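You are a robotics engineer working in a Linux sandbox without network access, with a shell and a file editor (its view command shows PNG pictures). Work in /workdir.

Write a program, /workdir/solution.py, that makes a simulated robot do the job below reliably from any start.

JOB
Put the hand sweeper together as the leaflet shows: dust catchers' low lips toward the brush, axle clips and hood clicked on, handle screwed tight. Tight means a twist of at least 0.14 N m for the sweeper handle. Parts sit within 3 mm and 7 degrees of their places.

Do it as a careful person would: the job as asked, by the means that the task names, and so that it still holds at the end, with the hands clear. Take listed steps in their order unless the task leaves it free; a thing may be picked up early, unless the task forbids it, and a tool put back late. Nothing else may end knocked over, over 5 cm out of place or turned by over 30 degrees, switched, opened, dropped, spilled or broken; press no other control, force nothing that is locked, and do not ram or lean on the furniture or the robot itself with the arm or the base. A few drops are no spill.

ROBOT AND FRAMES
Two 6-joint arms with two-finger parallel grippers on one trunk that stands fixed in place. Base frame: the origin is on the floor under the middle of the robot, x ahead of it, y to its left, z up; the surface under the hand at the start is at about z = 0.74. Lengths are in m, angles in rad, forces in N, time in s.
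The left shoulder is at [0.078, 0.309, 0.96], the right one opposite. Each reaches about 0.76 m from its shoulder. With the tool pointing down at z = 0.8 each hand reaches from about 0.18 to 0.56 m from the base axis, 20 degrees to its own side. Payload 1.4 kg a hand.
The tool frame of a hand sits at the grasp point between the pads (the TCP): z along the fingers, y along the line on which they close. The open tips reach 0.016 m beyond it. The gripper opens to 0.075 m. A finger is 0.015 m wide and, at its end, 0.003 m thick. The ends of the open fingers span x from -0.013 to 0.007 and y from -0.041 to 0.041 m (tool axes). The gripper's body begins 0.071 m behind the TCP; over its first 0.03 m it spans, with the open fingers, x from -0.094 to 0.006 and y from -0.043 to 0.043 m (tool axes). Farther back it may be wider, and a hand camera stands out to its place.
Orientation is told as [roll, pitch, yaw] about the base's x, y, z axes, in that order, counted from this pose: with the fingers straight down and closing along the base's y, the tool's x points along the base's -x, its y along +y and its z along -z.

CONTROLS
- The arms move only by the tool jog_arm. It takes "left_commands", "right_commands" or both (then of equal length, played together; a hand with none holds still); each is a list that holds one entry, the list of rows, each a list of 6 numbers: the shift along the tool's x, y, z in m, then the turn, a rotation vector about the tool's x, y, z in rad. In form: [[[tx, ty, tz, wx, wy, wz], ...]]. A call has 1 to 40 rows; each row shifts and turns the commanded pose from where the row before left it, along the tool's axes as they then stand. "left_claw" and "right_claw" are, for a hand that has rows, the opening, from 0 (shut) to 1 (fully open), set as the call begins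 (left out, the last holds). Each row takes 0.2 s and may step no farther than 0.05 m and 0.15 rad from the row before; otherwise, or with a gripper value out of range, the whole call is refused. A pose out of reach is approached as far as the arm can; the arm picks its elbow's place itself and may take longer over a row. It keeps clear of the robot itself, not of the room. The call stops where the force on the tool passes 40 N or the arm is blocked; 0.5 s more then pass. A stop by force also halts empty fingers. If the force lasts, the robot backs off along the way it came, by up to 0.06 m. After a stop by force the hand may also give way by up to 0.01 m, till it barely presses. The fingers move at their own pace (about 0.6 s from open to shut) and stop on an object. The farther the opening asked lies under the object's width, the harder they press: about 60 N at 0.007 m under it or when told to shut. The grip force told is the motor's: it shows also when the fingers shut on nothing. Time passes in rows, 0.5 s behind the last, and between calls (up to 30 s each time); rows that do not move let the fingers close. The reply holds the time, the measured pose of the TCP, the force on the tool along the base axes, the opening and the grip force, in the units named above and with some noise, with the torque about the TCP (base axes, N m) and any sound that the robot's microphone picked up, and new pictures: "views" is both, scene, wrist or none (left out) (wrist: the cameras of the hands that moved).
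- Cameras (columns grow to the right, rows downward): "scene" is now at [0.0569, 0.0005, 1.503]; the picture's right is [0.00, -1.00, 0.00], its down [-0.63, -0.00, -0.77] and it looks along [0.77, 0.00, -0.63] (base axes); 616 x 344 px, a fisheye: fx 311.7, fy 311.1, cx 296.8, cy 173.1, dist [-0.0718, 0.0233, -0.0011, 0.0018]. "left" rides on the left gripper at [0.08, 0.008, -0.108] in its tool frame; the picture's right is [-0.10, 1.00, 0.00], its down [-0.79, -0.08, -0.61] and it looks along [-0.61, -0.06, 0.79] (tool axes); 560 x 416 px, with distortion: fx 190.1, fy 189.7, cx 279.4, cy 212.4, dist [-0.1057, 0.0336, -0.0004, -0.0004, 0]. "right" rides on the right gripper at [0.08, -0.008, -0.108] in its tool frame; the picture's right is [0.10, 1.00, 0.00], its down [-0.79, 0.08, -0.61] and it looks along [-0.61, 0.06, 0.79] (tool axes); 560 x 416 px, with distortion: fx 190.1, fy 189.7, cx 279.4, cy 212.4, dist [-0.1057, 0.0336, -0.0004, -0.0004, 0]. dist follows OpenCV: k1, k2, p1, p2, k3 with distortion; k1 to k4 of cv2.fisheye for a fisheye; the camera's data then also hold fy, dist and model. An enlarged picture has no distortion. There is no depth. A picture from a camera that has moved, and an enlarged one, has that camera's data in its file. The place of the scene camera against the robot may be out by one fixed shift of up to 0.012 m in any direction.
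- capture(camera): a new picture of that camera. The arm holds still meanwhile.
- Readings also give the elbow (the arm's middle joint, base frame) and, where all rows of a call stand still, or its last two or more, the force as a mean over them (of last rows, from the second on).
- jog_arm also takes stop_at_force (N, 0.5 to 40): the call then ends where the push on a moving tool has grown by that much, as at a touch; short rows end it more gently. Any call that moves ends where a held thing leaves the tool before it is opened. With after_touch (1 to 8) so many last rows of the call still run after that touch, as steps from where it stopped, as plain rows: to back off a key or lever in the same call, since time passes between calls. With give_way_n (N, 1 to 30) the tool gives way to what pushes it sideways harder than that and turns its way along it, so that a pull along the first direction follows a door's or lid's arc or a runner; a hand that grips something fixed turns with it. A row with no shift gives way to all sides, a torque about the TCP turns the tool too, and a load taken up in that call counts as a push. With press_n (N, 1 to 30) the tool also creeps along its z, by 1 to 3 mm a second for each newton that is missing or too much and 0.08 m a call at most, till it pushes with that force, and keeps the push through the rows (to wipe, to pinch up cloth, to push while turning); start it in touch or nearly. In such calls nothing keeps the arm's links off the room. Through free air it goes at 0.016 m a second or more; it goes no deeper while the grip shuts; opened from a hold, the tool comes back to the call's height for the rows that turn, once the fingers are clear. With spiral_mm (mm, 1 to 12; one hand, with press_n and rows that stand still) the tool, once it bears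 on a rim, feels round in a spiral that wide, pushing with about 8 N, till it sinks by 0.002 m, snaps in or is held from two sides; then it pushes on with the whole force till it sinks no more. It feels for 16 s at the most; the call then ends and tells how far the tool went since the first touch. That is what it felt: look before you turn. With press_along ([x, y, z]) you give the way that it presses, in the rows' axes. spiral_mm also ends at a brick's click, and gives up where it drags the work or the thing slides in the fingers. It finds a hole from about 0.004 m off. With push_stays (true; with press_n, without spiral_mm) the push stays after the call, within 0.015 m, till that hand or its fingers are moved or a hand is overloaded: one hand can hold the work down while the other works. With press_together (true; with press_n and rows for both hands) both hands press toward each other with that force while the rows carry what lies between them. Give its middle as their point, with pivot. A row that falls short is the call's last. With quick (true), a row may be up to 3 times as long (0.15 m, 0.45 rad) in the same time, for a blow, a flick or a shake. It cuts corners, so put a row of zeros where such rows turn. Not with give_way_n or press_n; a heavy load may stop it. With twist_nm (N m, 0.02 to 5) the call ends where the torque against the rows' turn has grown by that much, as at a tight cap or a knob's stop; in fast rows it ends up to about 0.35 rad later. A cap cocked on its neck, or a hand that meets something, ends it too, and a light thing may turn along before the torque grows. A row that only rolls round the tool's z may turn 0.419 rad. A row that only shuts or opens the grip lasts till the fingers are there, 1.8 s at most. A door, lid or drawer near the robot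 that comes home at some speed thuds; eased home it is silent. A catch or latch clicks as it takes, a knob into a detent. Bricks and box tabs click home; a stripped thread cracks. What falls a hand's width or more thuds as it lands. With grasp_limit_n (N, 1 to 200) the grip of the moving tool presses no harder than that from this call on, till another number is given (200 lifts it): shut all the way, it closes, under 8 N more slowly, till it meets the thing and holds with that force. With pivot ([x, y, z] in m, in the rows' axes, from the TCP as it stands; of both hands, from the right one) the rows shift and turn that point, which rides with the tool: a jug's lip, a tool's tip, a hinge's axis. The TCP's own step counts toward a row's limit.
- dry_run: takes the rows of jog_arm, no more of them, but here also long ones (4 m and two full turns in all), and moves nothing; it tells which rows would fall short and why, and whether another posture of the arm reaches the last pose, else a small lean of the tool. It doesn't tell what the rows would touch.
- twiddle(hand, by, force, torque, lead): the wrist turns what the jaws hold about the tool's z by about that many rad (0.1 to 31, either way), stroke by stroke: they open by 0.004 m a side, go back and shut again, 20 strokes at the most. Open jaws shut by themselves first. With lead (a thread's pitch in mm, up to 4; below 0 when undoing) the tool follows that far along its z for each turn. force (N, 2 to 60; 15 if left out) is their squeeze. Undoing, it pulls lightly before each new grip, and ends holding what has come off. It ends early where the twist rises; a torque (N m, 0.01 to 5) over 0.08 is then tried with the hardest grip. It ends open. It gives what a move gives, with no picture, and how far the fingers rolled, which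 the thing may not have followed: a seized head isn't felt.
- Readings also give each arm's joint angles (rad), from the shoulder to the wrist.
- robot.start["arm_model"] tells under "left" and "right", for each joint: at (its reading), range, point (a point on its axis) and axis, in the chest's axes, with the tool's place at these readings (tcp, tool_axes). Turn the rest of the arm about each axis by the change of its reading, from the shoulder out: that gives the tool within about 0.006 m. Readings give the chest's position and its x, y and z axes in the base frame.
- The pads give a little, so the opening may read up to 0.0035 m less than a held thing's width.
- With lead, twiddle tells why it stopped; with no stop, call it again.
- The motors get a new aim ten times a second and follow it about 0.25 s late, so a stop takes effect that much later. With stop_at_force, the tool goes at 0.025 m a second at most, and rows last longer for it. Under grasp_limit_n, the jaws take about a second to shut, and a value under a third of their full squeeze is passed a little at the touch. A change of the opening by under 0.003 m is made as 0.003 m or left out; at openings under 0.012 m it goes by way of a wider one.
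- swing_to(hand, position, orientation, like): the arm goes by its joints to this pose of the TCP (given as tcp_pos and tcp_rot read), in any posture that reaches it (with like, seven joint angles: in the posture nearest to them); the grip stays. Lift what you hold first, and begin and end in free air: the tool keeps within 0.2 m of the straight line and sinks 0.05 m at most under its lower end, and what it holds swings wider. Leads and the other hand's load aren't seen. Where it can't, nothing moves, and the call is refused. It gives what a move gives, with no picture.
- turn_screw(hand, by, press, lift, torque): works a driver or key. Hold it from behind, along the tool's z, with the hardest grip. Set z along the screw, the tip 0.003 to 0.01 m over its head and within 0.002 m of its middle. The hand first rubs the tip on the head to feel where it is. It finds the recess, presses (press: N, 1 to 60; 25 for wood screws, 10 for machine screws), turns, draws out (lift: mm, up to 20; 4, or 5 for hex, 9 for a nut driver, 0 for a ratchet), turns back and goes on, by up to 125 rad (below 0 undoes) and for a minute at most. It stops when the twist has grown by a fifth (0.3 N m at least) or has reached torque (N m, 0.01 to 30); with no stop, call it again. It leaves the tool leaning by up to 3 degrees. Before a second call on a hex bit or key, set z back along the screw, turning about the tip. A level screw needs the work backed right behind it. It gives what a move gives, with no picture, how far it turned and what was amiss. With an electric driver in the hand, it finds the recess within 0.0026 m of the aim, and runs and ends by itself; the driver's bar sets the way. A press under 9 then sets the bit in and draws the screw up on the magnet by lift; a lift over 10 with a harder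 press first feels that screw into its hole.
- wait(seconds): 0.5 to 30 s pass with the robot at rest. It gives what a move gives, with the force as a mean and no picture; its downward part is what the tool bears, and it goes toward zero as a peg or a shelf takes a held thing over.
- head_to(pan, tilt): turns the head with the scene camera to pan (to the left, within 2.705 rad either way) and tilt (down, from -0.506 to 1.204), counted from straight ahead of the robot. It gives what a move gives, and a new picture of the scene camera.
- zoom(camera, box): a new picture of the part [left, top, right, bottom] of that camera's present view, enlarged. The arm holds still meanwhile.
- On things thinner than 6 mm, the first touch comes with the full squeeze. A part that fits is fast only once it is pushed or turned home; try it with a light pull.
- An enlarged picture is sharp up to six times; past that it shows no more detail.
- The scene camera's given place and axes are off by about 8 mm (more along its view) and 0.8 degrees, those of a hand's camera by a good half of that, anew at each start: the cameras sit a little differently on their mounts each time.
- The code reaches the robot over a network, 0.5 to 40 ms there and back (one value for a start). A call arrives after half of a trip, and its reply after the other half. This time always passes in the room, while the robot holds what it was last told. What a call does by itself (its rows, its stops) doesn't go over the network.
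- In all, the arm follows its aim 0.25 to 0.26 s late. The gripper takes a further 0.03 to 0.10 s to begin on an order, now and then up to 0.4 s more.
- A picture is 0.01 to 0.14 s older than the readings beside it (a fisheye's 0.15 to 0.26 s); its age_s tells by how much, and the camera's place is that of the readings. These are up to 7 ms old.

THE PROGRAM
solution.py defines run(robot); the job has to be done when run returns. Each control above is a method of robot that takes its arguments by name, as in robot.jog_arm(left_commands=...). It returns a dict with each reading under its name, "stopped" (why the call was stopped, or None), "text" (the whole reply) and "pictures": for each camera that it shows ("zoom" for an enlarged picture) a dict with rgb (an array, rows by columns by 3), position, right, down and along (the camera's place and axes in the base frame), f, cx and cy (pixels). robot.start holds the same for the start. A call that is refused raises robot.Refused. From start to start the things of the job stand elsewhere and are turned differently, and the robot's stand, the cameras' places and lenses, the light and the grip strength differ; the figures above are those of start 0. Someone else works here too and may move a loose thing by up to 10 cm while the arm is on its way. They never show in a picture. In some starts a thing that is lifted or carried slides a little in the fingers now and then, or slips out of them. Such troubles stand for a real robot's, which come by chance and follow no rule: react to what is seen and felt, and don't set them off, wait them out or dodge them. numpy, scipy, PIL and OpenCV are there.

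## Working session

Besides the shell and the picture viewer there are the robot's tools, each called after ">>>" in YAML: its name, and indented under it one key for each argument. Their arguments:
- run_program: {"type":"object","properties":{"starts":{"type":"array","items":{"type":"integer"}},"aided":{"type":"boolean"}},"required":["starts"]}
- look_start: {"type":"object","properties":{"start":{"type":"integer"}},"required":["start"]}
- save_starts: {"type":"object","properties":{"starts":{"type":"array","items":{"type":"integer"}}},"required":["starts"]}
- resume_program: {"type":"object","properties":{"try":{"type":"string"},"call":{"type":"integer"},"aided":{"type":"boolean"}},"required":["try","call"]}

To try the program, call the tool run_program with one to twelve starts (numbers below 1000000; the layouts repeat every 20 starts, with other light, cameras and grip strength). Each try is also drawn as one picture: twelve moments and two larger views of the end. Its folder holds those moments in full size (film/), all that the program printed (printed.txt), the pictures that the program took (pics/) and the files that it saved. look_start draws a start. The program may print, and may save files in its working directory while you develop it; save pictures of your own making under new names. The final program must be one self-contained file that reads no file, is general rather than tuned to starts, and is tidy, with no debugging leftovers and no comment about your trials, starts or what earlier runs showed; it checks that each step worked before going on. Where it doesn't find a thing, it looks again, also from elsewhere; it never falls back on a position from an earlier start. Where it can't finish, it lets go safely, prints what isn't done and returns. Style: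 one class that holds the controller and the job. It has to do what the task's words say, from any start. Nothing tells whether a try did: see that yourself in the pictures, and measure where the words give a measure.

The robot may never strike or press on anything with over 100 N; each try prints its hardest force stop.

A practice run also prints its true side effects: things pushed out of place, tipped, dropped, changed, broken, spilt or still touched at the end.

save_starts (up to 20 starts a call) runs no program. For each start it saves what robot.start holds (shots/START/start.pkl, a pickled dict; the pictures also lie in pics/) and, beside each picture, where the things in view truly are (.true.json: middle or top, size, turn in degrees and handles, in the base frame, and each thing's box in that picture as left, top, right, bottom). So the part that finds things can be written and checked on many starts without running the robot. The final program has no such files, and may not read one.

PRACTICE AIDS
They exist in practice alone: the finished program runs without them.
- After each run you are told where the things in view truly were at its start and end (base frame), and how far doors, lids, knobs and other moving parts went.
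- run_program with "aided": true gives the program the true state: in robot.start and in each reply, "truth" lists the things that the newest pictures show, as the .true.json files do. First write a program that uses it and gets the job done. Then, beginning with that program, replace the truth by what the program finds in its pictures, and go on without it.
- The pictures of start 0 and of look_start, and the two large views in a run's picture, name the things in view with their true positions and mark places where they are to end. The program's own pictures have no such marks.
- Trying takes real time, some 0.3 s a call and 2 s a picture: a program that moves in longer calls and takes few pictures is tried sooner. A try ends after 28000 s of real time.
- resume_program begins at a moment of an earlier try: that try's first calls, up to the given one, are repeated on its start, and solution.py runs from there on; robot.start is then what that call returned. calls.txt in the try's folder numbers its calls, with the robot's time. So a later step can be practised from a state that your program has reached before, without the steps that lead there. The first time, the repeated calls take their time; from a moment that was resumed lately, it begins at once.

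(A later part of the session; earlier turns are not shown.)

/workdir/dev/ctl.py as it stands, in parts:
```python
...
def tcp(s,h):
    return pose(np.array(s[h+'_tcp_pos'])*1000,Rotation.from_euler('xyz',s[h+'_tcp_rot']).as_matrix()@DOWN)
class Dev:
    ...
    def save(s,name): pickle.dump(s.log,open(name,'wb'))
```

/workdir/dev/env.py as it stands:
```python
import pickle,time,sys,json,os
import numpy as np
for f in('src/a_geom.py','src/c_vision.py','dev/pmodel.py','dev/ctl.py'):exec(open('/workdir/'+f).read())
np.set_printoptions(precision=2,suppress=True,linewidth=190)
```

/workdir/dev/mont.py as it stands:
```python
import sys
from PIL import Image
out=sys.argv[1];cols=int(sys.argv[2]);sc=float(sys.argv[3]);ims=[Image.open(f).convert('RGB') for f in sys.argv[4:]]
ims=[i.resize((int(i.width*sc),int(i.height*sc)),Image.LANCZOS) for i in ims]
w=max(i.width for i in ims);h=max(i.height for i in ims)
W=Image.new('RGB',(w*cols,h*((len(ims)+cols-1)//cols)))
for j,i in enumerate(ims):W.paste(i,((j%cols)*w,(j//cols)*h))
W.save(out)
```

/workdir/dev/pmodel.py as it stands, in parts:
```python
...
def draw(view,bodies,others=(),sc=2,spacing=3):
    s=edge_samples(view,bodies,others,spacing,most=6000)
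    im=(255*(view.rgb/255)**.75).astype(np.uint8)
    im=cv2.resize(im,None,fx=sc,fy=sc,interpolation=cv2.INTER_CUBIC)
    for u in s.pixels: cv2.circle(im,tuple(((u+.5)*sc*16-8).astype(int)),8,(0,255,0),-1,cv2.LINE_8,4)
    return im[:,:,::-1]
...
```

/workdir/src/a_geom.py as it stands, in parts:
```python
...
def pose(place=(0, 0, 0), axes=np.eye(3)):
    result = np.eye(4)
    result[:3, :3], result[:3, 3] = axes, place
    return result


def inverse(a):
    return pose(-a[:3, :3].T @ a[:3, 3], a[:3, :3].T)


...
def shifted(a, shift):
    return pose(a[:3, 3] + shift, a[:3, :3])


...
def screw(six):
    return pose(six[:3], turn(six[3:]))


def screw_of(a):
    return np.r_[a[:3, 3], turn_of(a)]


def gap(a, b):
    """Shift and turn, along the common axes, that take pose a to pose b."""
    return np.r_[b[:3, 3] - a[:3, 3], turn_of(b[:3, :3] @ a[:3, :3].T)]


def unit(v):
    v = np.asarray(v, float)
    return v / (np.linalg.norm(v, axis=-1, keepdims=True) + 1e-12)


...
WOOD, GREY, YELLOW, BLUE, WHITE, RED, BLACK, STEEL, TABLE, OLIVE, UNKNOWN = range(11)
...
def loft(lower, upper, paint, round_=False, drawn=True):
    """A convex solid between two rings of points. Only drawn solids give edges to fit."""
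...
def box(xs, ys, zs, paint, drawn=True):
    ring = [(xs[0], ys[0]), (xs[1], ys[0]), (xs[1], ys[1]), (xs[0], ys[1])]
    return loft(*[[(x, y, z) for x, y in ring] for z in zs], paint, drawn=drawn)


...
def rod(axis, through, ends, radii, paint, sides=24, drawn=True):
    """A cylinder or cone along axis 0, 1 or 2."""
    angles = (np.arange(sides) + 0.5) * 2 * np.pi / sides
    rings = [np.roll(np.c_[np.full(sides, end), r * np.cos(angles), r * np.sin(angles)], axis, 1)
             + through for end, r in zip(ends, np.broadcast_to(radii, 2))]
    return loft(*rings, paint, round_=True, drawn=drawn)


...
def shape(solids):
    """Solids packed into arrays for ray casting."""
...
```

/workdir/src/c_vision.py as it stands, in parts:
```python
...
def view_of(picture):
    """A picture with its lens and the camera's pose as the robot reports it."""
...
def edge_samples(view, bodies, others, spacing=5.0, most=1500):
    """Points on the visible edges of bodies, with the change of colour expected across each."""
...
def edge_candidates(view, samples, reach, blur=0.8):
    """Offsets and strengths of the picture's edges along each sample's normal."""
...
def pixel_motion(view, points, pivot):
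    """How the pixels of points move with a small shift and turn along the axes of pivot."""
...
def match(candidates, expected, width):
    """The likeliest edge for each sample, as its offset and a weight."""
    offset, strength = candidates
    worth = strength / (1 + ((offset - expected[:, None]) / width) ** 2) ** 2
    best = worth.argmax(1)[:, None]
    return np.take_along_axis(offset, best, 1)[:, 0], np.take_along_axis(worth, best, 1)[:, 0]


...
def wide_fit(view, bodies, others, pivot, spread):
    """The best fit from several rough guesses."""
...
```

View /tmp/m.png

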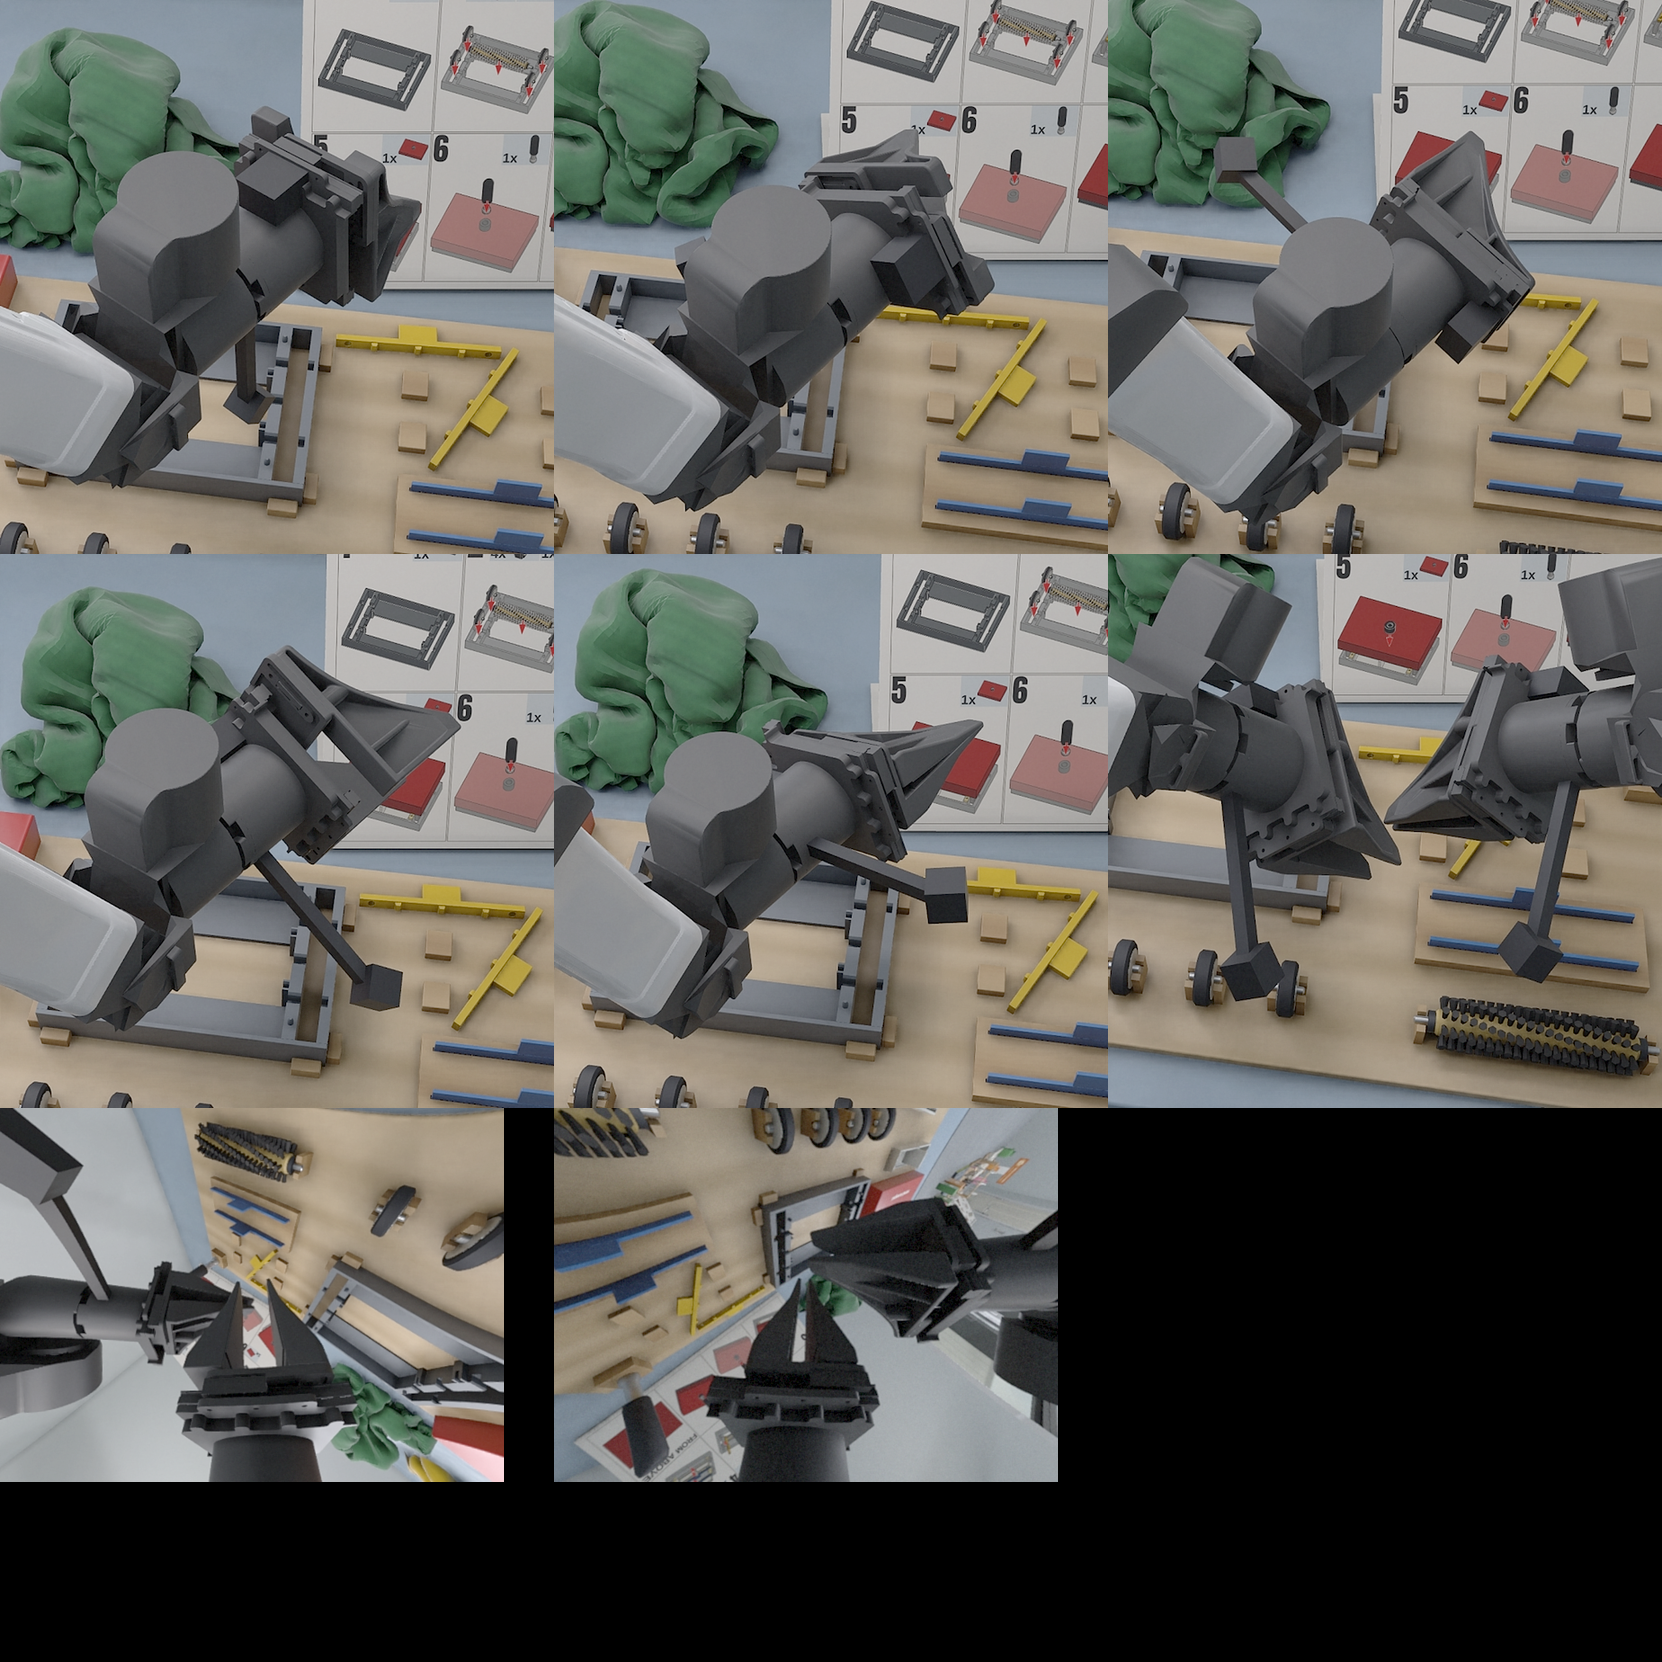

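```bash
cd /workdir; cat > /tmp/t2.py <<'E'
import json,math,glob
for s in range(20):
    d=[]
    for f in glob.glob(f'shots/{s}/pics/*.true.json'):
        for t in json.load(open(f))['things']:
            if not any(t['name']==u['name'] and t['centre']==u['centre'] for u in d):d.append(t)
    b=[t for t in d if t['name']=='sweeper frame'][0]['centre'];b=[b[0]-.04,b[1]]
    out=f'{s:2d} B{b[0]*1000:.0f},{b[1]*1000:.0f}'
    for t in d:
        if t['name']=='axle clip':
            x,y,z=[c*1000 for c in t['centre']]
            out+=f" | ({x:.0f},{y:4.0f},{z:.0f}) rel({x-b[0]*1000:4.0f},{y-b[1]*1000:4.0f}) y{t['yaw']:4.0f} t{t['tilt']:3.0f} DR{math.hypot(x-60,y+300):.0f} DL{math.hypot(x-60,y-300):.0f}"
    print(out)
E
python /tmp/t2.py
python - <<'E'
from PIL import Image,ImageDraw
def grid(f,sc,st=50):
    i=Image.open(f).convert('RGB');i=i.resize((int(i.width*sc),int(i.height*sc)),Image.BICUBIC);d=ImageDraw.Draw(i)
    for x in range(0,600,st):
        for y in range(0,600,st):
            d.ellipse([(x+.5)*sc-2,(y+.5)*sc-2,(x+.5)*sc+1,(y+.5)*sc+1],fill=(0,255,0))
        d.text(((x+.5)*sc+2,2),str(x),fill=(255,0,0));d.text((2,(x+.5)*sc),str(x),fill=(255,0,0))
    return i
W=Image.new('RGB',(1680,1242))
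for k,n in enumerate((79,85,83,86)):W.paste(grid(f'/tmp/f{n}.png',1.5),(k%2*840,k//2*621))
W.save('/tmp/m.png')
E
```

```text
 0 B472,148 | (538, -96,753) rel(  66,-244) y-118 t 96 DR520 DL621 | (604, -42,753) rel( 132,-190) y   2 t 96 DR602 DL643
 1 B472,148 | (507, -97,768) rel(  35,-245) y   0 t  0 DR491 DL598 | (557, -97,768) rel(  85,-245) y   0 t  0 DR537 DL636Traceback (most recent call last):
  File "/tmp/t2.py", line 7, in <module>
    b=[t for t in d if t['name']=='sweeper frame'][0]['centre'];b=[b[0]-.04,b[1]]
      ~~~~~~~~~~~~~~~~~~~~~~~~~~~~~~~~~~~~~~~~~~~~^^^
IndexError: list index out of range
```

View /tmp/m.png

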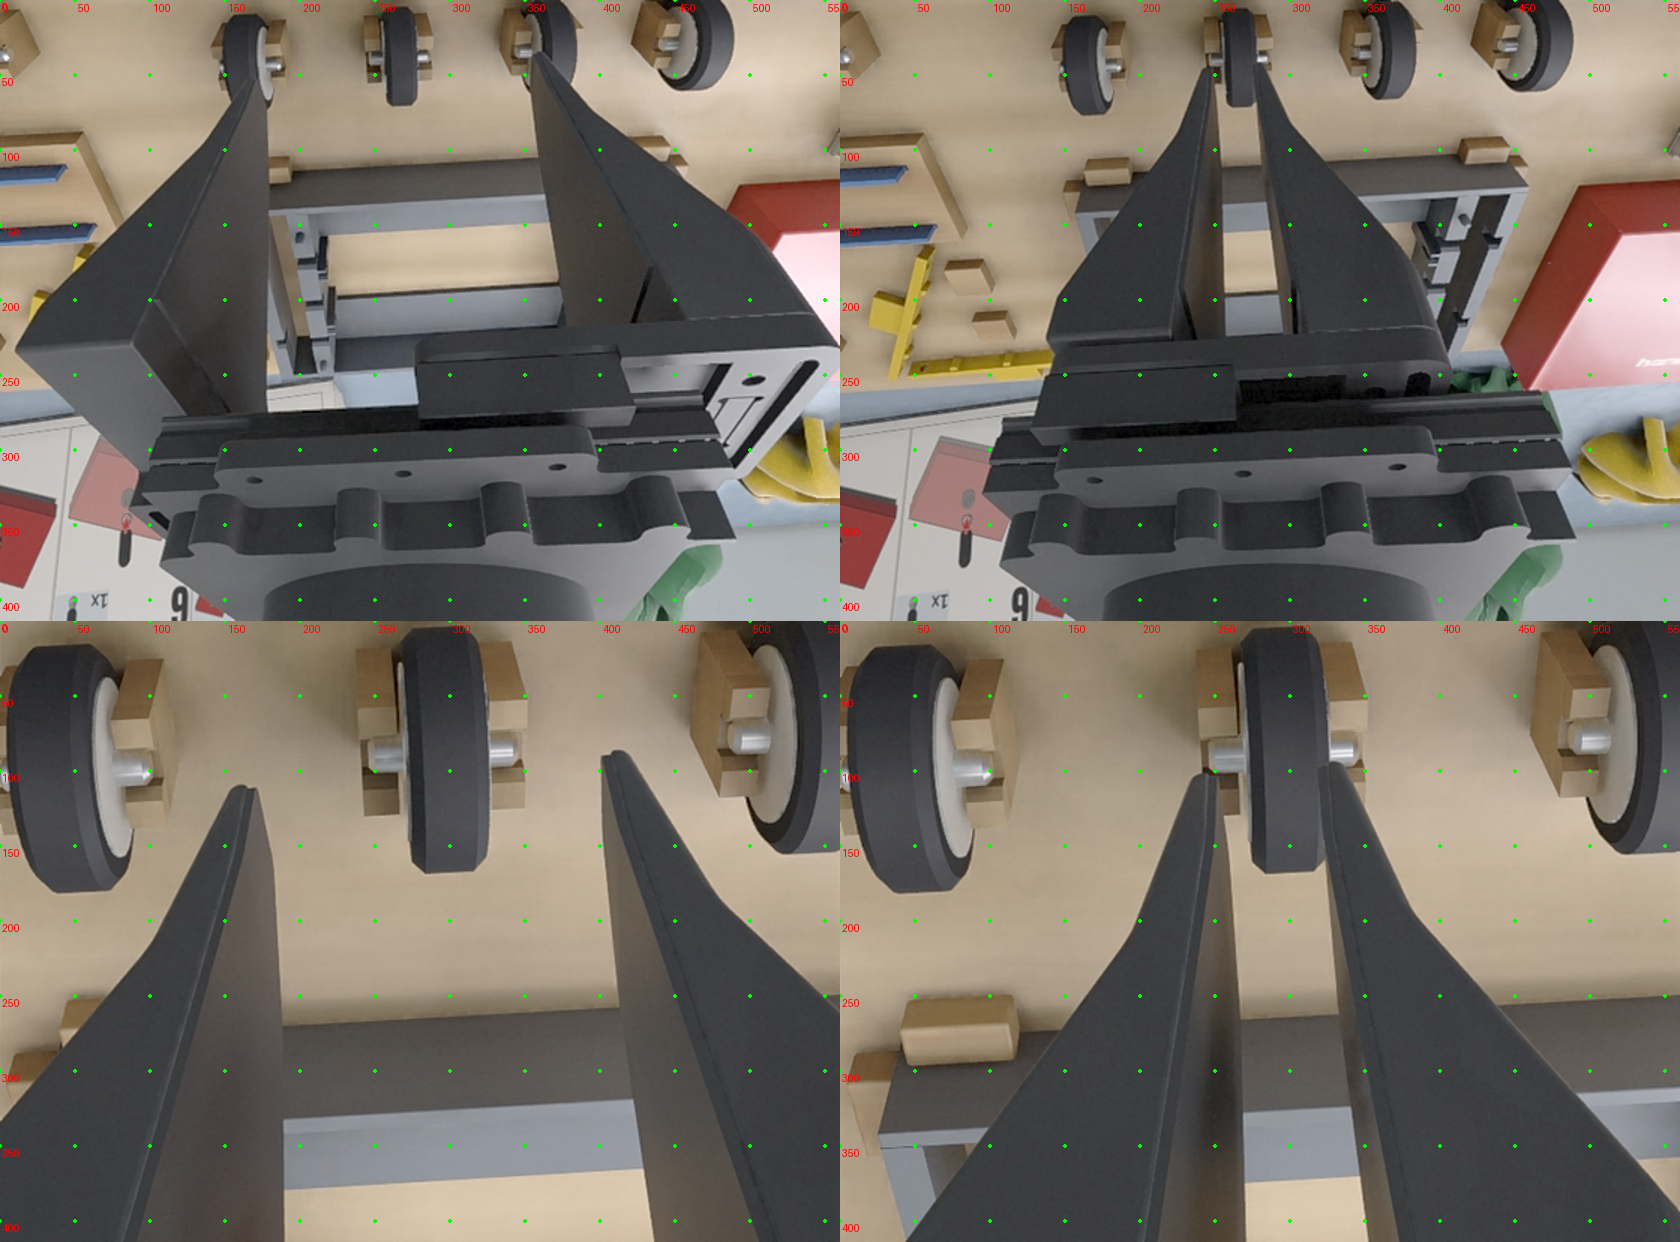

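```bash
cd /workdir; cat > /tmp/t3.py <<'E'
exec(open('dev/env.py').read())
L=pickle.load(open('runs/006_start0/e3.pkl','rb'))
L4=pickle.load(open('runs/007_start0/e4.pkl','rb'))
for i in(2,5,8,11,14,16,17):
    h=L4[i][1];C=inverse(tcp(L4[i][3],h))@view_of(L4[i][2]).told;print(h,screw_of(C),L4[i][3][h+'_gripper_width'])
C=inverse(tcp(L4[2][3],'left'))@view_of(L4[2][2]).told
W={79:75,85:11.25,83:37.5,86:11.25}
def ray(i,u,v):
    p=L[i][2];return C[:3,:3]@unit([(u-p['cx'])/p['f'],(v-p['cy'])/p['f'],1])
def tri(obs):
    A=[];b=[]
    for i,s,u,v in obs:
        r=ray(i,u-.5,v-.5);o=C[:3,3]-np.array([0,s*W[i]/2,0]);M=np.eye(3)-np.outer(r,r);A.append(M);b.append(M@o)
    A=np.concatenate(A);b=np.concatenate(b);x=np.linalg.lstsq(A,b,rcond=None)[0];return x,np.abs(A@x-b).max()
print('tip',tri([(79,-1,170,53),(79,1,354,36.5),(83,-1,170.7,110.7),(83,1,401.3,89.3),(85,-1,248,45)]))
print('tip83',tri([(83,-1,170.7,110.7),(83,1,401.3,89.3)]))
print('far',tri([(83,-1,182,160.7),(83,1,402.5,139)]))
print('baseout',tri([(79,-1,10,233),(85,-1,138,226.5)]))
print('basein',tri([(79,-1,88.5,230),(85,-1,220,222)]))
print('padend',tri([(79,-1,104.7,200),(85,-1,228.7,191)]))
print('knee',tri([(83,-1,103,212.7),(86,-1,(1135-840)/1.5,(930-621)/1.5)]),tri([(83,1,481,188),(86,1,(1415-840)/1.5,(912-621)/1.5)]))
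print('tipout',tri([(83,-1,154.7,113),(86,-1,(1195-840)/1.5,(778-621)/1.5)]))
E
python /tmp/t3.py; sed -i "s/b=\[t for t in d if t\['name'\]=='sweeper frame'\]\[0\]\['centre'\];b=\[b\[0\]-.04,b\[1\]\]/b=[.422 if s in(3,10,12,13,15,17,19) else .522 if s in(2,18) else .472,.098 if s in(7,10,11,13,15,16,19) else .148]/" /tmp/t2.py; python /tmp/t2.py; python dev/mont.py /tmp/m.png 2 1.3 /tmp/g10.png /tmp/g13.png /tmp/g07.png /tmp/g15.png
```

```text
left [  80.54    7.76 -107.96  -28.33  -31.24   91.85] 0.0378
left [  80.36    7.31 -107.97  -28.32  -31.42   91.77] 0.0378
left [  79.46    7.09 -107.82  -28.37  -31.47   91.74] 0.0
left [  80.14    8.23 -108.27  -28.57  -31.36   91.85] 0.0749
left [  79.69    8.43 -108.14  -28.5   -31.43   91.82] 0.0
left [  80.21    8.08 -107.65  -28.54  -31.29   91.78] 0.0218
right [  79.33   -8.09 -107.23  -30.55  -27.63   81.13] 0.0059
tip (array([ 7.5 ,  1.61, 12.77]), np.float64(0.4352186951336714))
tip83 (array([ 8.33,  1.9 , 11.37]), np.float64(0.12039305671298628))
far (array([-1.69,  2.04, 11.64]), np.float64(0.25632574171839817))
baseout (array([  6.66, -22.67, -63.48]), np.float64(0.05065227495759217))
basein (array([  6.36,  -3.06, -63.47]), np.float64(0.0747242942629498))
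padend (array([  7.46,  -1.35, -56.01]), np.float64(0.1516312832157496))
knee (array([  8.77,  -4.86, -15.2 ]), np.float64(0.03441251486228264)) (array([  8.49,   9.5 , -15.67]), np.float64(0.08625440219761282))
tipout (array([10.27,  0.03,  7.83]), np.float64(0.0910242477867147))
 0 B472,148 | (538, -96,753) rel(  66,-244) y-118 t 96 DR520 DL621 | (604, -42,753) rel( 132,-190) y   2 t 96 DR602 DL643
 1 B472,148 | (507, -97,768) rel(  35,-245) y   0 t  0 DR491 DL598 | (557, -97,768) rel(  85,-245) y   0 t  0 DR537 DL636
 2 B522,148 | (566, -64,759) rel(  44,-212) y -24 t 58 DR558 DL623 | (661, -92,753) rel( 139,-240) y-168 t 96 DR636 DL718
 3 B422,148 | (565,  71,753) rel( 143, -77) y 176 t 96 DR627 DL554 | (557,-122,753) rel( 135,-270) y  26 t 96 DR528 DL652
 4 B472,148 | (350,  -4,753) rel(-122,-152) y  91 t 96 DR414 DL420 | (587,-123,753) rel( 115,-271) y  25 t 96 DR556 DL676
 5 B472,148 | (535,-104,753) rel(  63,-252) y-131 t 96 DR514 DL624 | (445,  -2,753) rel( -27,-150) y  95 t 96 DR487 DL489
 6 B472,148 | (507, -97,768) rel(  35,-245) y   0 t  0 DR491 DL598 | (590, -37,754) rel( 118,-185) y-137 t 93 DR592 DL628
 7 B472,98 | (507,-147,768) rel(  35,-245) y   0 t  0 DR472 DL632 | (582,-153,753) rel( 110,-251) y  46 t 96 DR542 DL691
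 8 B472,148 | (564,-134,759) rel(  92,-282) y  45 t 58 DR531 DL665 | (619,  34,753) rel( 147,-114) y  -8 t 96 DR651 DL619
 9 B472,148 | (507, -97,768) rel(  35,-245) y   0 t  0 DR491 DL598 | (615, -77,753) rel( 143,-225) y -33 t 96 DR598 DL671
10 B422,98 | (457,-147,768) rel(  35,-245) y   0 t  0 DR425 DL598 | (434, -42,753) rel(  12,-140) y  89 t 96 DR454 DL507
11 B472,98 | (507,-147,768) rel(  35,-245) y   0 t  0 DR472 DL632 | (548, -49,753) rel(  76,-147) y -97 t 96 DR549 DL600
12 B422,148 | (258, -10,750) rel(-164,-158) y-180 t124 DR351 DL368 | (507, -97,768) rel(  85,-245) y   0 t  0 DR491 DL598
13 B422,98 | (457,-147,768) rel(  35,-245) y   0 t  0 DR425 DL598 | (541,-124,753) rel( 119,-222) y-160 t 96 DR512 DL641
14 B472,148 | (525, -48,759) rel(  53,-196) y  17 t 57 DR529 DL581 | (615, -58,753) rel( 143,-206) y   2 t 96 DR605 DL660
15 B422,98 | (569,-132,753) rel( 147,-230) y 175 t 96 DR536 DL668 | (484,-105,757) rel(  62,-203) y-176 t 74 DR467 DL586
16 B472,98 | (482, -42,753) rel(  10,-140) y -89 t 96 DR495 DL543 | (541,-134,753) rel(  69,-232) y -60 t 96 DR509 DL648
17 B422,148 | (480,-130,753) rel(  58,-278) y  31 t 96 DR453 DL601 | (507, -97,768) rel(  85,-245) y   0 t  0 DR491 DL598
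18 B522,148 | (684, -43,752) rel( 162,-191) y   8 t108 DR675 DL712 | (607, -97,768) rel(  85,-245) y   0 t  0 DR583 DL676
19 B422,98 | (457,-147,768) rel(  35,-245) y   0 t  0 DR425 DL598 | (553,-167,753) rel( 131,-265) y-148 t 96 DR511 DL679
```

View /tmp/m.png

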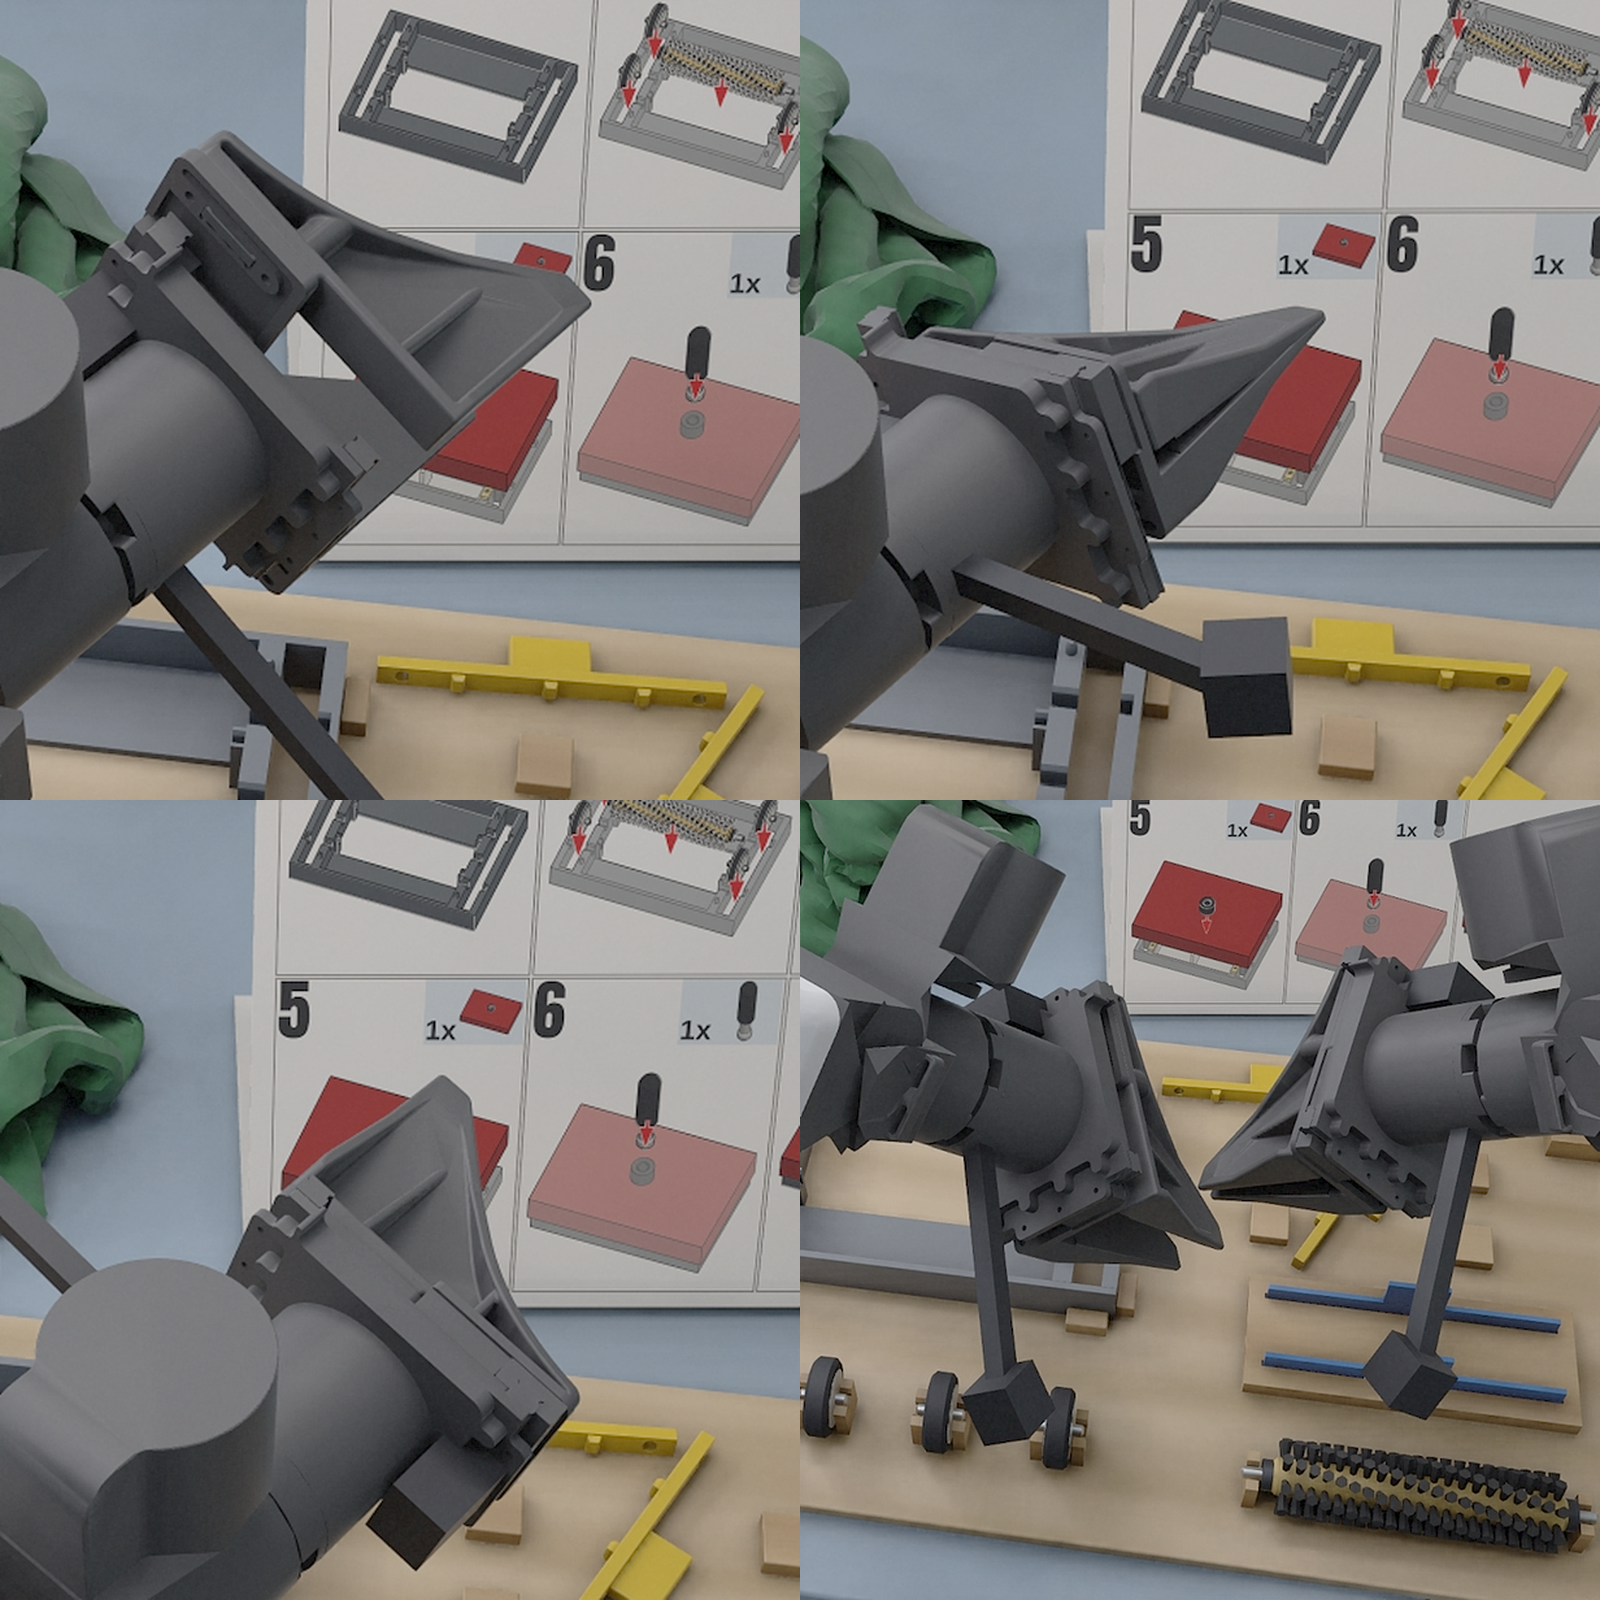

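```bash
cd /workdir; cat dev/bundle.py
```

```text
import pickle,time,sys,json,os
import numpy as np
for f in('src/a_geom.py','src/c_vision.py','dev/pmodel.py'):exec(open(f).read())
np.set_printoptions(precision=2,suppress=True,linewidth=170)
def bundle(G,P,build,fixed,reaches,lens=True,sig=2.0):
    names=[k for k in P if k not in fixed];P=dict(P);Pi=dict(P)
    def pts(B,src):
        o=np.zeros((len(src),3))
        for n,(f,T) in enumerate(B):
            m=src[:,0]==n;e=f.edges[src[m,1].astype(int)];t=src[m,2:3]
            o[m]=carry(T,e[:,0]*(1-t)+e[:,1]*t)
        return o
    for reach in reaches:
        B=build(P);Bs=[build({**P,k:P[k]+.01}) for k in names]
        n=len(names)+6*len(G)+len(G);rows=[];off=[];st=[];w=[];vid=[]
        for gi,g in enumerate(G):
            for v in g:
                s=edge_samples(v,B,v.hidden_by,4,most=1500)
                if len(s.points)<5:continue
                r=np.zeros((len(s.points),n))
                pm=np.einsum('nck,nc->nk',pixel_motion(v,s.points,pose()),s.across)[:,:3]
                for j,b in enumerate(Bs): r[:,j]=((pts(b,s.source)-s.points)/.01*pm).sum(1)
                r[:,len(names)+6*gi:len(names)+6*gi+6]=np.einsum('nck,nc->nk',pixel_motion(v,s.points,g[0].pose),s.across)
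                if lens:r[:,len(names)+6*len(G)+gi]=((s.pixels-v.centre)*s.across).sum(1)*.01
                rr=reach if v.model is None else min(reach,5)
                o,t=edge_candidates(v,s,rr);rows.append(r);off.append(o);st.append(t);w.append(s.weight)
        rows=np.concatenate(rows);cand=np.concatenate(off),np.concatenate(st);w=np.concatenate(w)
        pr=np.r_[np.full(len(names),1/sig**2),np.tile([.01,.01,.01,.1,.1,.1],len(G)),np.full(len(G),1.)]
        so=np.zeros(n);so[:len(names)]=[P[k]-Pi[k] for k in names];x=np.zeros(n)
        for width in np.geomspace(reach,1.2,8):
            o,worth=match(cand,rows@x,width);W=rows.T*worth*w/(1+width)
            H=W@rows+np.diag(pr);x=np.linalg.solve(H,W@o-pr*so)
        for j,k in enumerate(names):P[k]+=x[j]
        for gi,g in enumerate(G):
            T=g[0].pose@inverse(screw(x[len(names)+6*gi:len(names)+6*gi+6]))
            for v in g:
                v.hidden_by=moved(v.hidden_by,T@inverse(v.pose));v.pose=T;v.focal=v.focal*(1+.01*x[len(names)+6*len(G)+gi]);v.fs=getattr(v,'fs',0)+x[len(names)+6*len(G)+gi]
        res=o-rows@x;print(reach,len(rows),(np.abs(res)<1).mean(),np.median(np.abs(res)))
    sd=np.sqrt(np.diag(np.linalg.inv(H)))
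    print(' '.join(f'{k}={P[k]:.2f}({P[k]-Pi[k]:+.1f}~{sd[j]:.2f})' for j,k in enumerate(names)))
    print('focal %',np.array([g[0].fs for g in G]))
    return P
if __name__=='__main__':
    G=pickle.load(open('dev/views.pkl','rb'))
    P=bundle(G,P0,build,['fx','fy','fxo','bt','kz0','rcl'],(14,10,6,4,3))
    json.dump(P,open('dev/P.json','w'));pickle.dump(G,open('dev/views2.pkl','wb'))
    B=build(P);os.makedirs('pics/o',exist_ok=True)
    for i,v in enumerate(sum(G,[])):cv2.imwrite(f'pics/o/{i:02d}.png',draw(v,B,v.hidden_by,sc=1.6))
```

```bash
cd /workdir; cat > dev/hbundle.py <<'E'
exec(open('/workdir/dev/env.py').read())
H0=dict(nx=6.5,tz=16,f0=-3.5,f1=-22,f2=-50,f3=-94,z1=-12,z2=-38,z3=-60,t0=2.4,t1=7,t2=16.5,t3=24.5,u0=2.4,u1=5,u2=12,u3=24.5,pad=0,nx1=6.5,nx3=6.5)
def hand(p,w,drawn=False):
    p=SimpleNamespace(**p);S=[]
    secs=[(p.tz,p.nx,p.f0,p.t0,p.u0),(p.z1,p.nx1,p.f1,p.t1,p.u1),(p.z2,(p.nx1+p.nx3)/2,p.f2,p.t2,p.u2),(p.z3,p.nx3,p.f3,p.t3,p.u3)]
    for s in(1,-1):
        rings=[[(n,s*(w/2+p.pad),z),(n,s*(w/2+t),z),(f,s*(w/2+u),z),(f,s*(w/2+p.pad),z)] for z,n,f,t,u in secs]
        for a,b in zip(rings,rings[1:]):S.append(loft(a,b,BLACK))
        S.append(box((-94,7),(s*(w/2-3),s*(w/2+26)),(-72,p.z3),UNKNOWN,drawn))
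    S.append(box((-94,8),(-45,45),(-101,-62),UNKNOWN,drawn))
    S.append(rod(2,(-44.5,0,0),(-190,-101),29,UNKNOWN,12,drawn))
    return shape(S)
def backdrop(v): return [(shape([box((-3000,3000),(-3000,3000),(1500,1600),WOOD,False)]),v.pose)]
def hb(G,P,fixed,reaches,sig=3):
    names=[k for k in P if k not in fixed];P=dict(P);Pi=dict(P)
    def pts(f,src):
        e=f.edges[src[:,1].astype(int)];t=src[:,2:3];return e[:,0]*(1-t)+e[:,1]*t
    for reach in reaches:
        n=len(names)+6*len(G);rows=[];off=[];st=[];w=[]
        for gi,g in enumerate(G):
            for v in g:
                s=edge_samples(v,[(hand(P,v.w),pose())],backdrop(v),4)
                if len(s.points)<5:continue
                r=np.zeros((len(s.points),n))
                pm=np.einsum('nck,nc->nk',pixel_motion(v,s.points,pose()),s.across)
                for j,k in enumerate(names): r[:,j]=((pts(hand({**P,k:P[k]+.01},v.w),s.source)-s.points)/.01*pm[:,:3]).sum(1)
                r[:,len(names)+6*gi:len(names)+6*gi+6]=pm
                o,t=edge_candidates(v,s,reach);rows.append(r);off.append(o);st.append(t);w.append(s.weight*v.wt)
        rows=np.concatenate(rows);cand=np.concatenate(off),np.concatenate(st);w=np.concatenate(w)
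        pr=np.r_[np.full(len(names),1/sig**2),np.concatenate([g[0].pr for g in G])]
        so=np.zeros(n);so[:len(names)]=[P[k]-Pi[k] for k in names];x=np.zeros(n)
        for gi,g in enumerate(G):so[len(names)+6*gi:][:6]=screw_of(g[0].nom@inverse(g[0].pose))
        for width in np.geomspace(reach,1.2,8):
            o,worth=match(cand,rows@x,width);W=rows.T*worth*w/(1+width)
            H=W@rows+np.diag(pr);x=np.linalg.solve(H,W@o-pr*so)
        for j,k in enumerate(names):P[k]+=x[j]
        for gi,g in enumerate(G):
            T=inverse(screw(x[len(names)+6*gi:][:6]))@g[0].pose
            for v in g:v.pose=T
        res=o-rows@x;print(reach,len(rows),(np.abs(res)<1).mean(),np.median(np.abs(res)))
    sd=np.sqrt(np.diag(np.linalg.inv(H)))
    print(' '.join(f'{k}={P[k]:.2f}(~{sd[j]:.2f})' for j,k in enumerate(names)))
    return P
L=pickle.load(open('runs/006_start0/e3.pkl','rb'));L4=pickle.load(open('runs/007_start0/e4.pkl','rb'))
CL=screw(np.array([80.05,7.9,-107.9,-28.48,-31.33,91.8]))
def mk(p,T,w,pr,wt=1):
    v=view_of(p);v.pose=v.nom=T;v.w=w;v.pr=np.array(pr,float);v.wt=wt;return v
g=[mk(L[i][2],CL,w,[.05,.05,.05,5,5,5]) for i,w in((79,75),(80,75),(82,37.6),(83,37.6),(85,11.4),(86,11.4),(88,0),(89,0))]
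g+=[mk(L4[i][2],CL,L4[i][3]['left_gripper_width']*1000,[0]*6) for i in(2,5,11)]
for v in g:v.pose=shifted(CL,(-1.6,-1.9,4))
G=[g]
for i in(7,10,13,4):
    v=view_of(L4[i][2]);v=mk(L4[i][2],inverse(tcp(L4[i][3],'left'))@v.told,L4[i][3]['left_gripper_width']*1000,[.002,.002,.002,.1,.1,.1],.5)
    r=wide_fit(v,[(hand(H0,v.w),pose())],backdrop(v),pose(),[15,15,15,2,2,2]);v.pose=inverse(r.motion)@v.pose;print(r.share,screw_of(r.motion))
    G.append([v])
P=hb(G,H0,['nx','tz','pad','z2'],(20,14,10,6,4,3))
print(gap(CL,g[0].pose));json.dump(P,open('dev/H.json','w'))
for i,v in enumerate(sum(G,[])):cv2.imwrite(f'/tmp/h{i:02d}.png',draw(v,[(hand(P,v.w),pose())],backdrop(v),sc=1))
E
python dev/hbundle.py; python dev/mont.py /tmp/m.png 3 1 /tmp/h00.png /tmp/h03.png /tmp/h05.png /tmp/h07.png /tmp/h08.png /tmp/h10.png /tmp/h11.png /tmp/h12.png /tmp/h13.png
```

```text
0.5245901639344263 [-0.03  8.59 13.09  0.59  0.64 -0.43]
0.7166666666666667 [ -3.64 -11.9   15.76   0.33   1.54  -1.26]
0.7222222222222222 [ 2.37 -9.27 11.8   0.27 -0.42  0.15]
0.3416086157413409 [-18.31 -27.38   5.68  -0.47   0.81   0.28]
20 1473 0.5356415478615071 0.9265286797222859
14 1987 0.4730749874182184 1.0795023855636074
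10 1279 0.5449569976544175 0.8523261657114098
6 1541 0.4652822842310188 1.16496348914144
4 1536 0.4759114583333333 1.1466847809768979
3 1266 0.556872037914692 0.806354776171883
f0=-5.27(~0.46) f1=-24.63(~1.64) f2=-44.07(~1.11) f3=-93.81(~2.95) z1=-10.34(~2.22) z3=-60.43(~2.44) t0=3.08(~0.92) t1=6.46(~1.10) t2=16.96(~0.85) t3=25.12(~1.25) u0=1.04(~2.05) u1=3.95(~1.95) u2=13.70(~2.20) u3=24.08(~2.80) nx1=7.45(~0.47) nx3=8.27(~0.73)
[-0.52 -1.77  1.73 -0.11  0.34  0.38]
```

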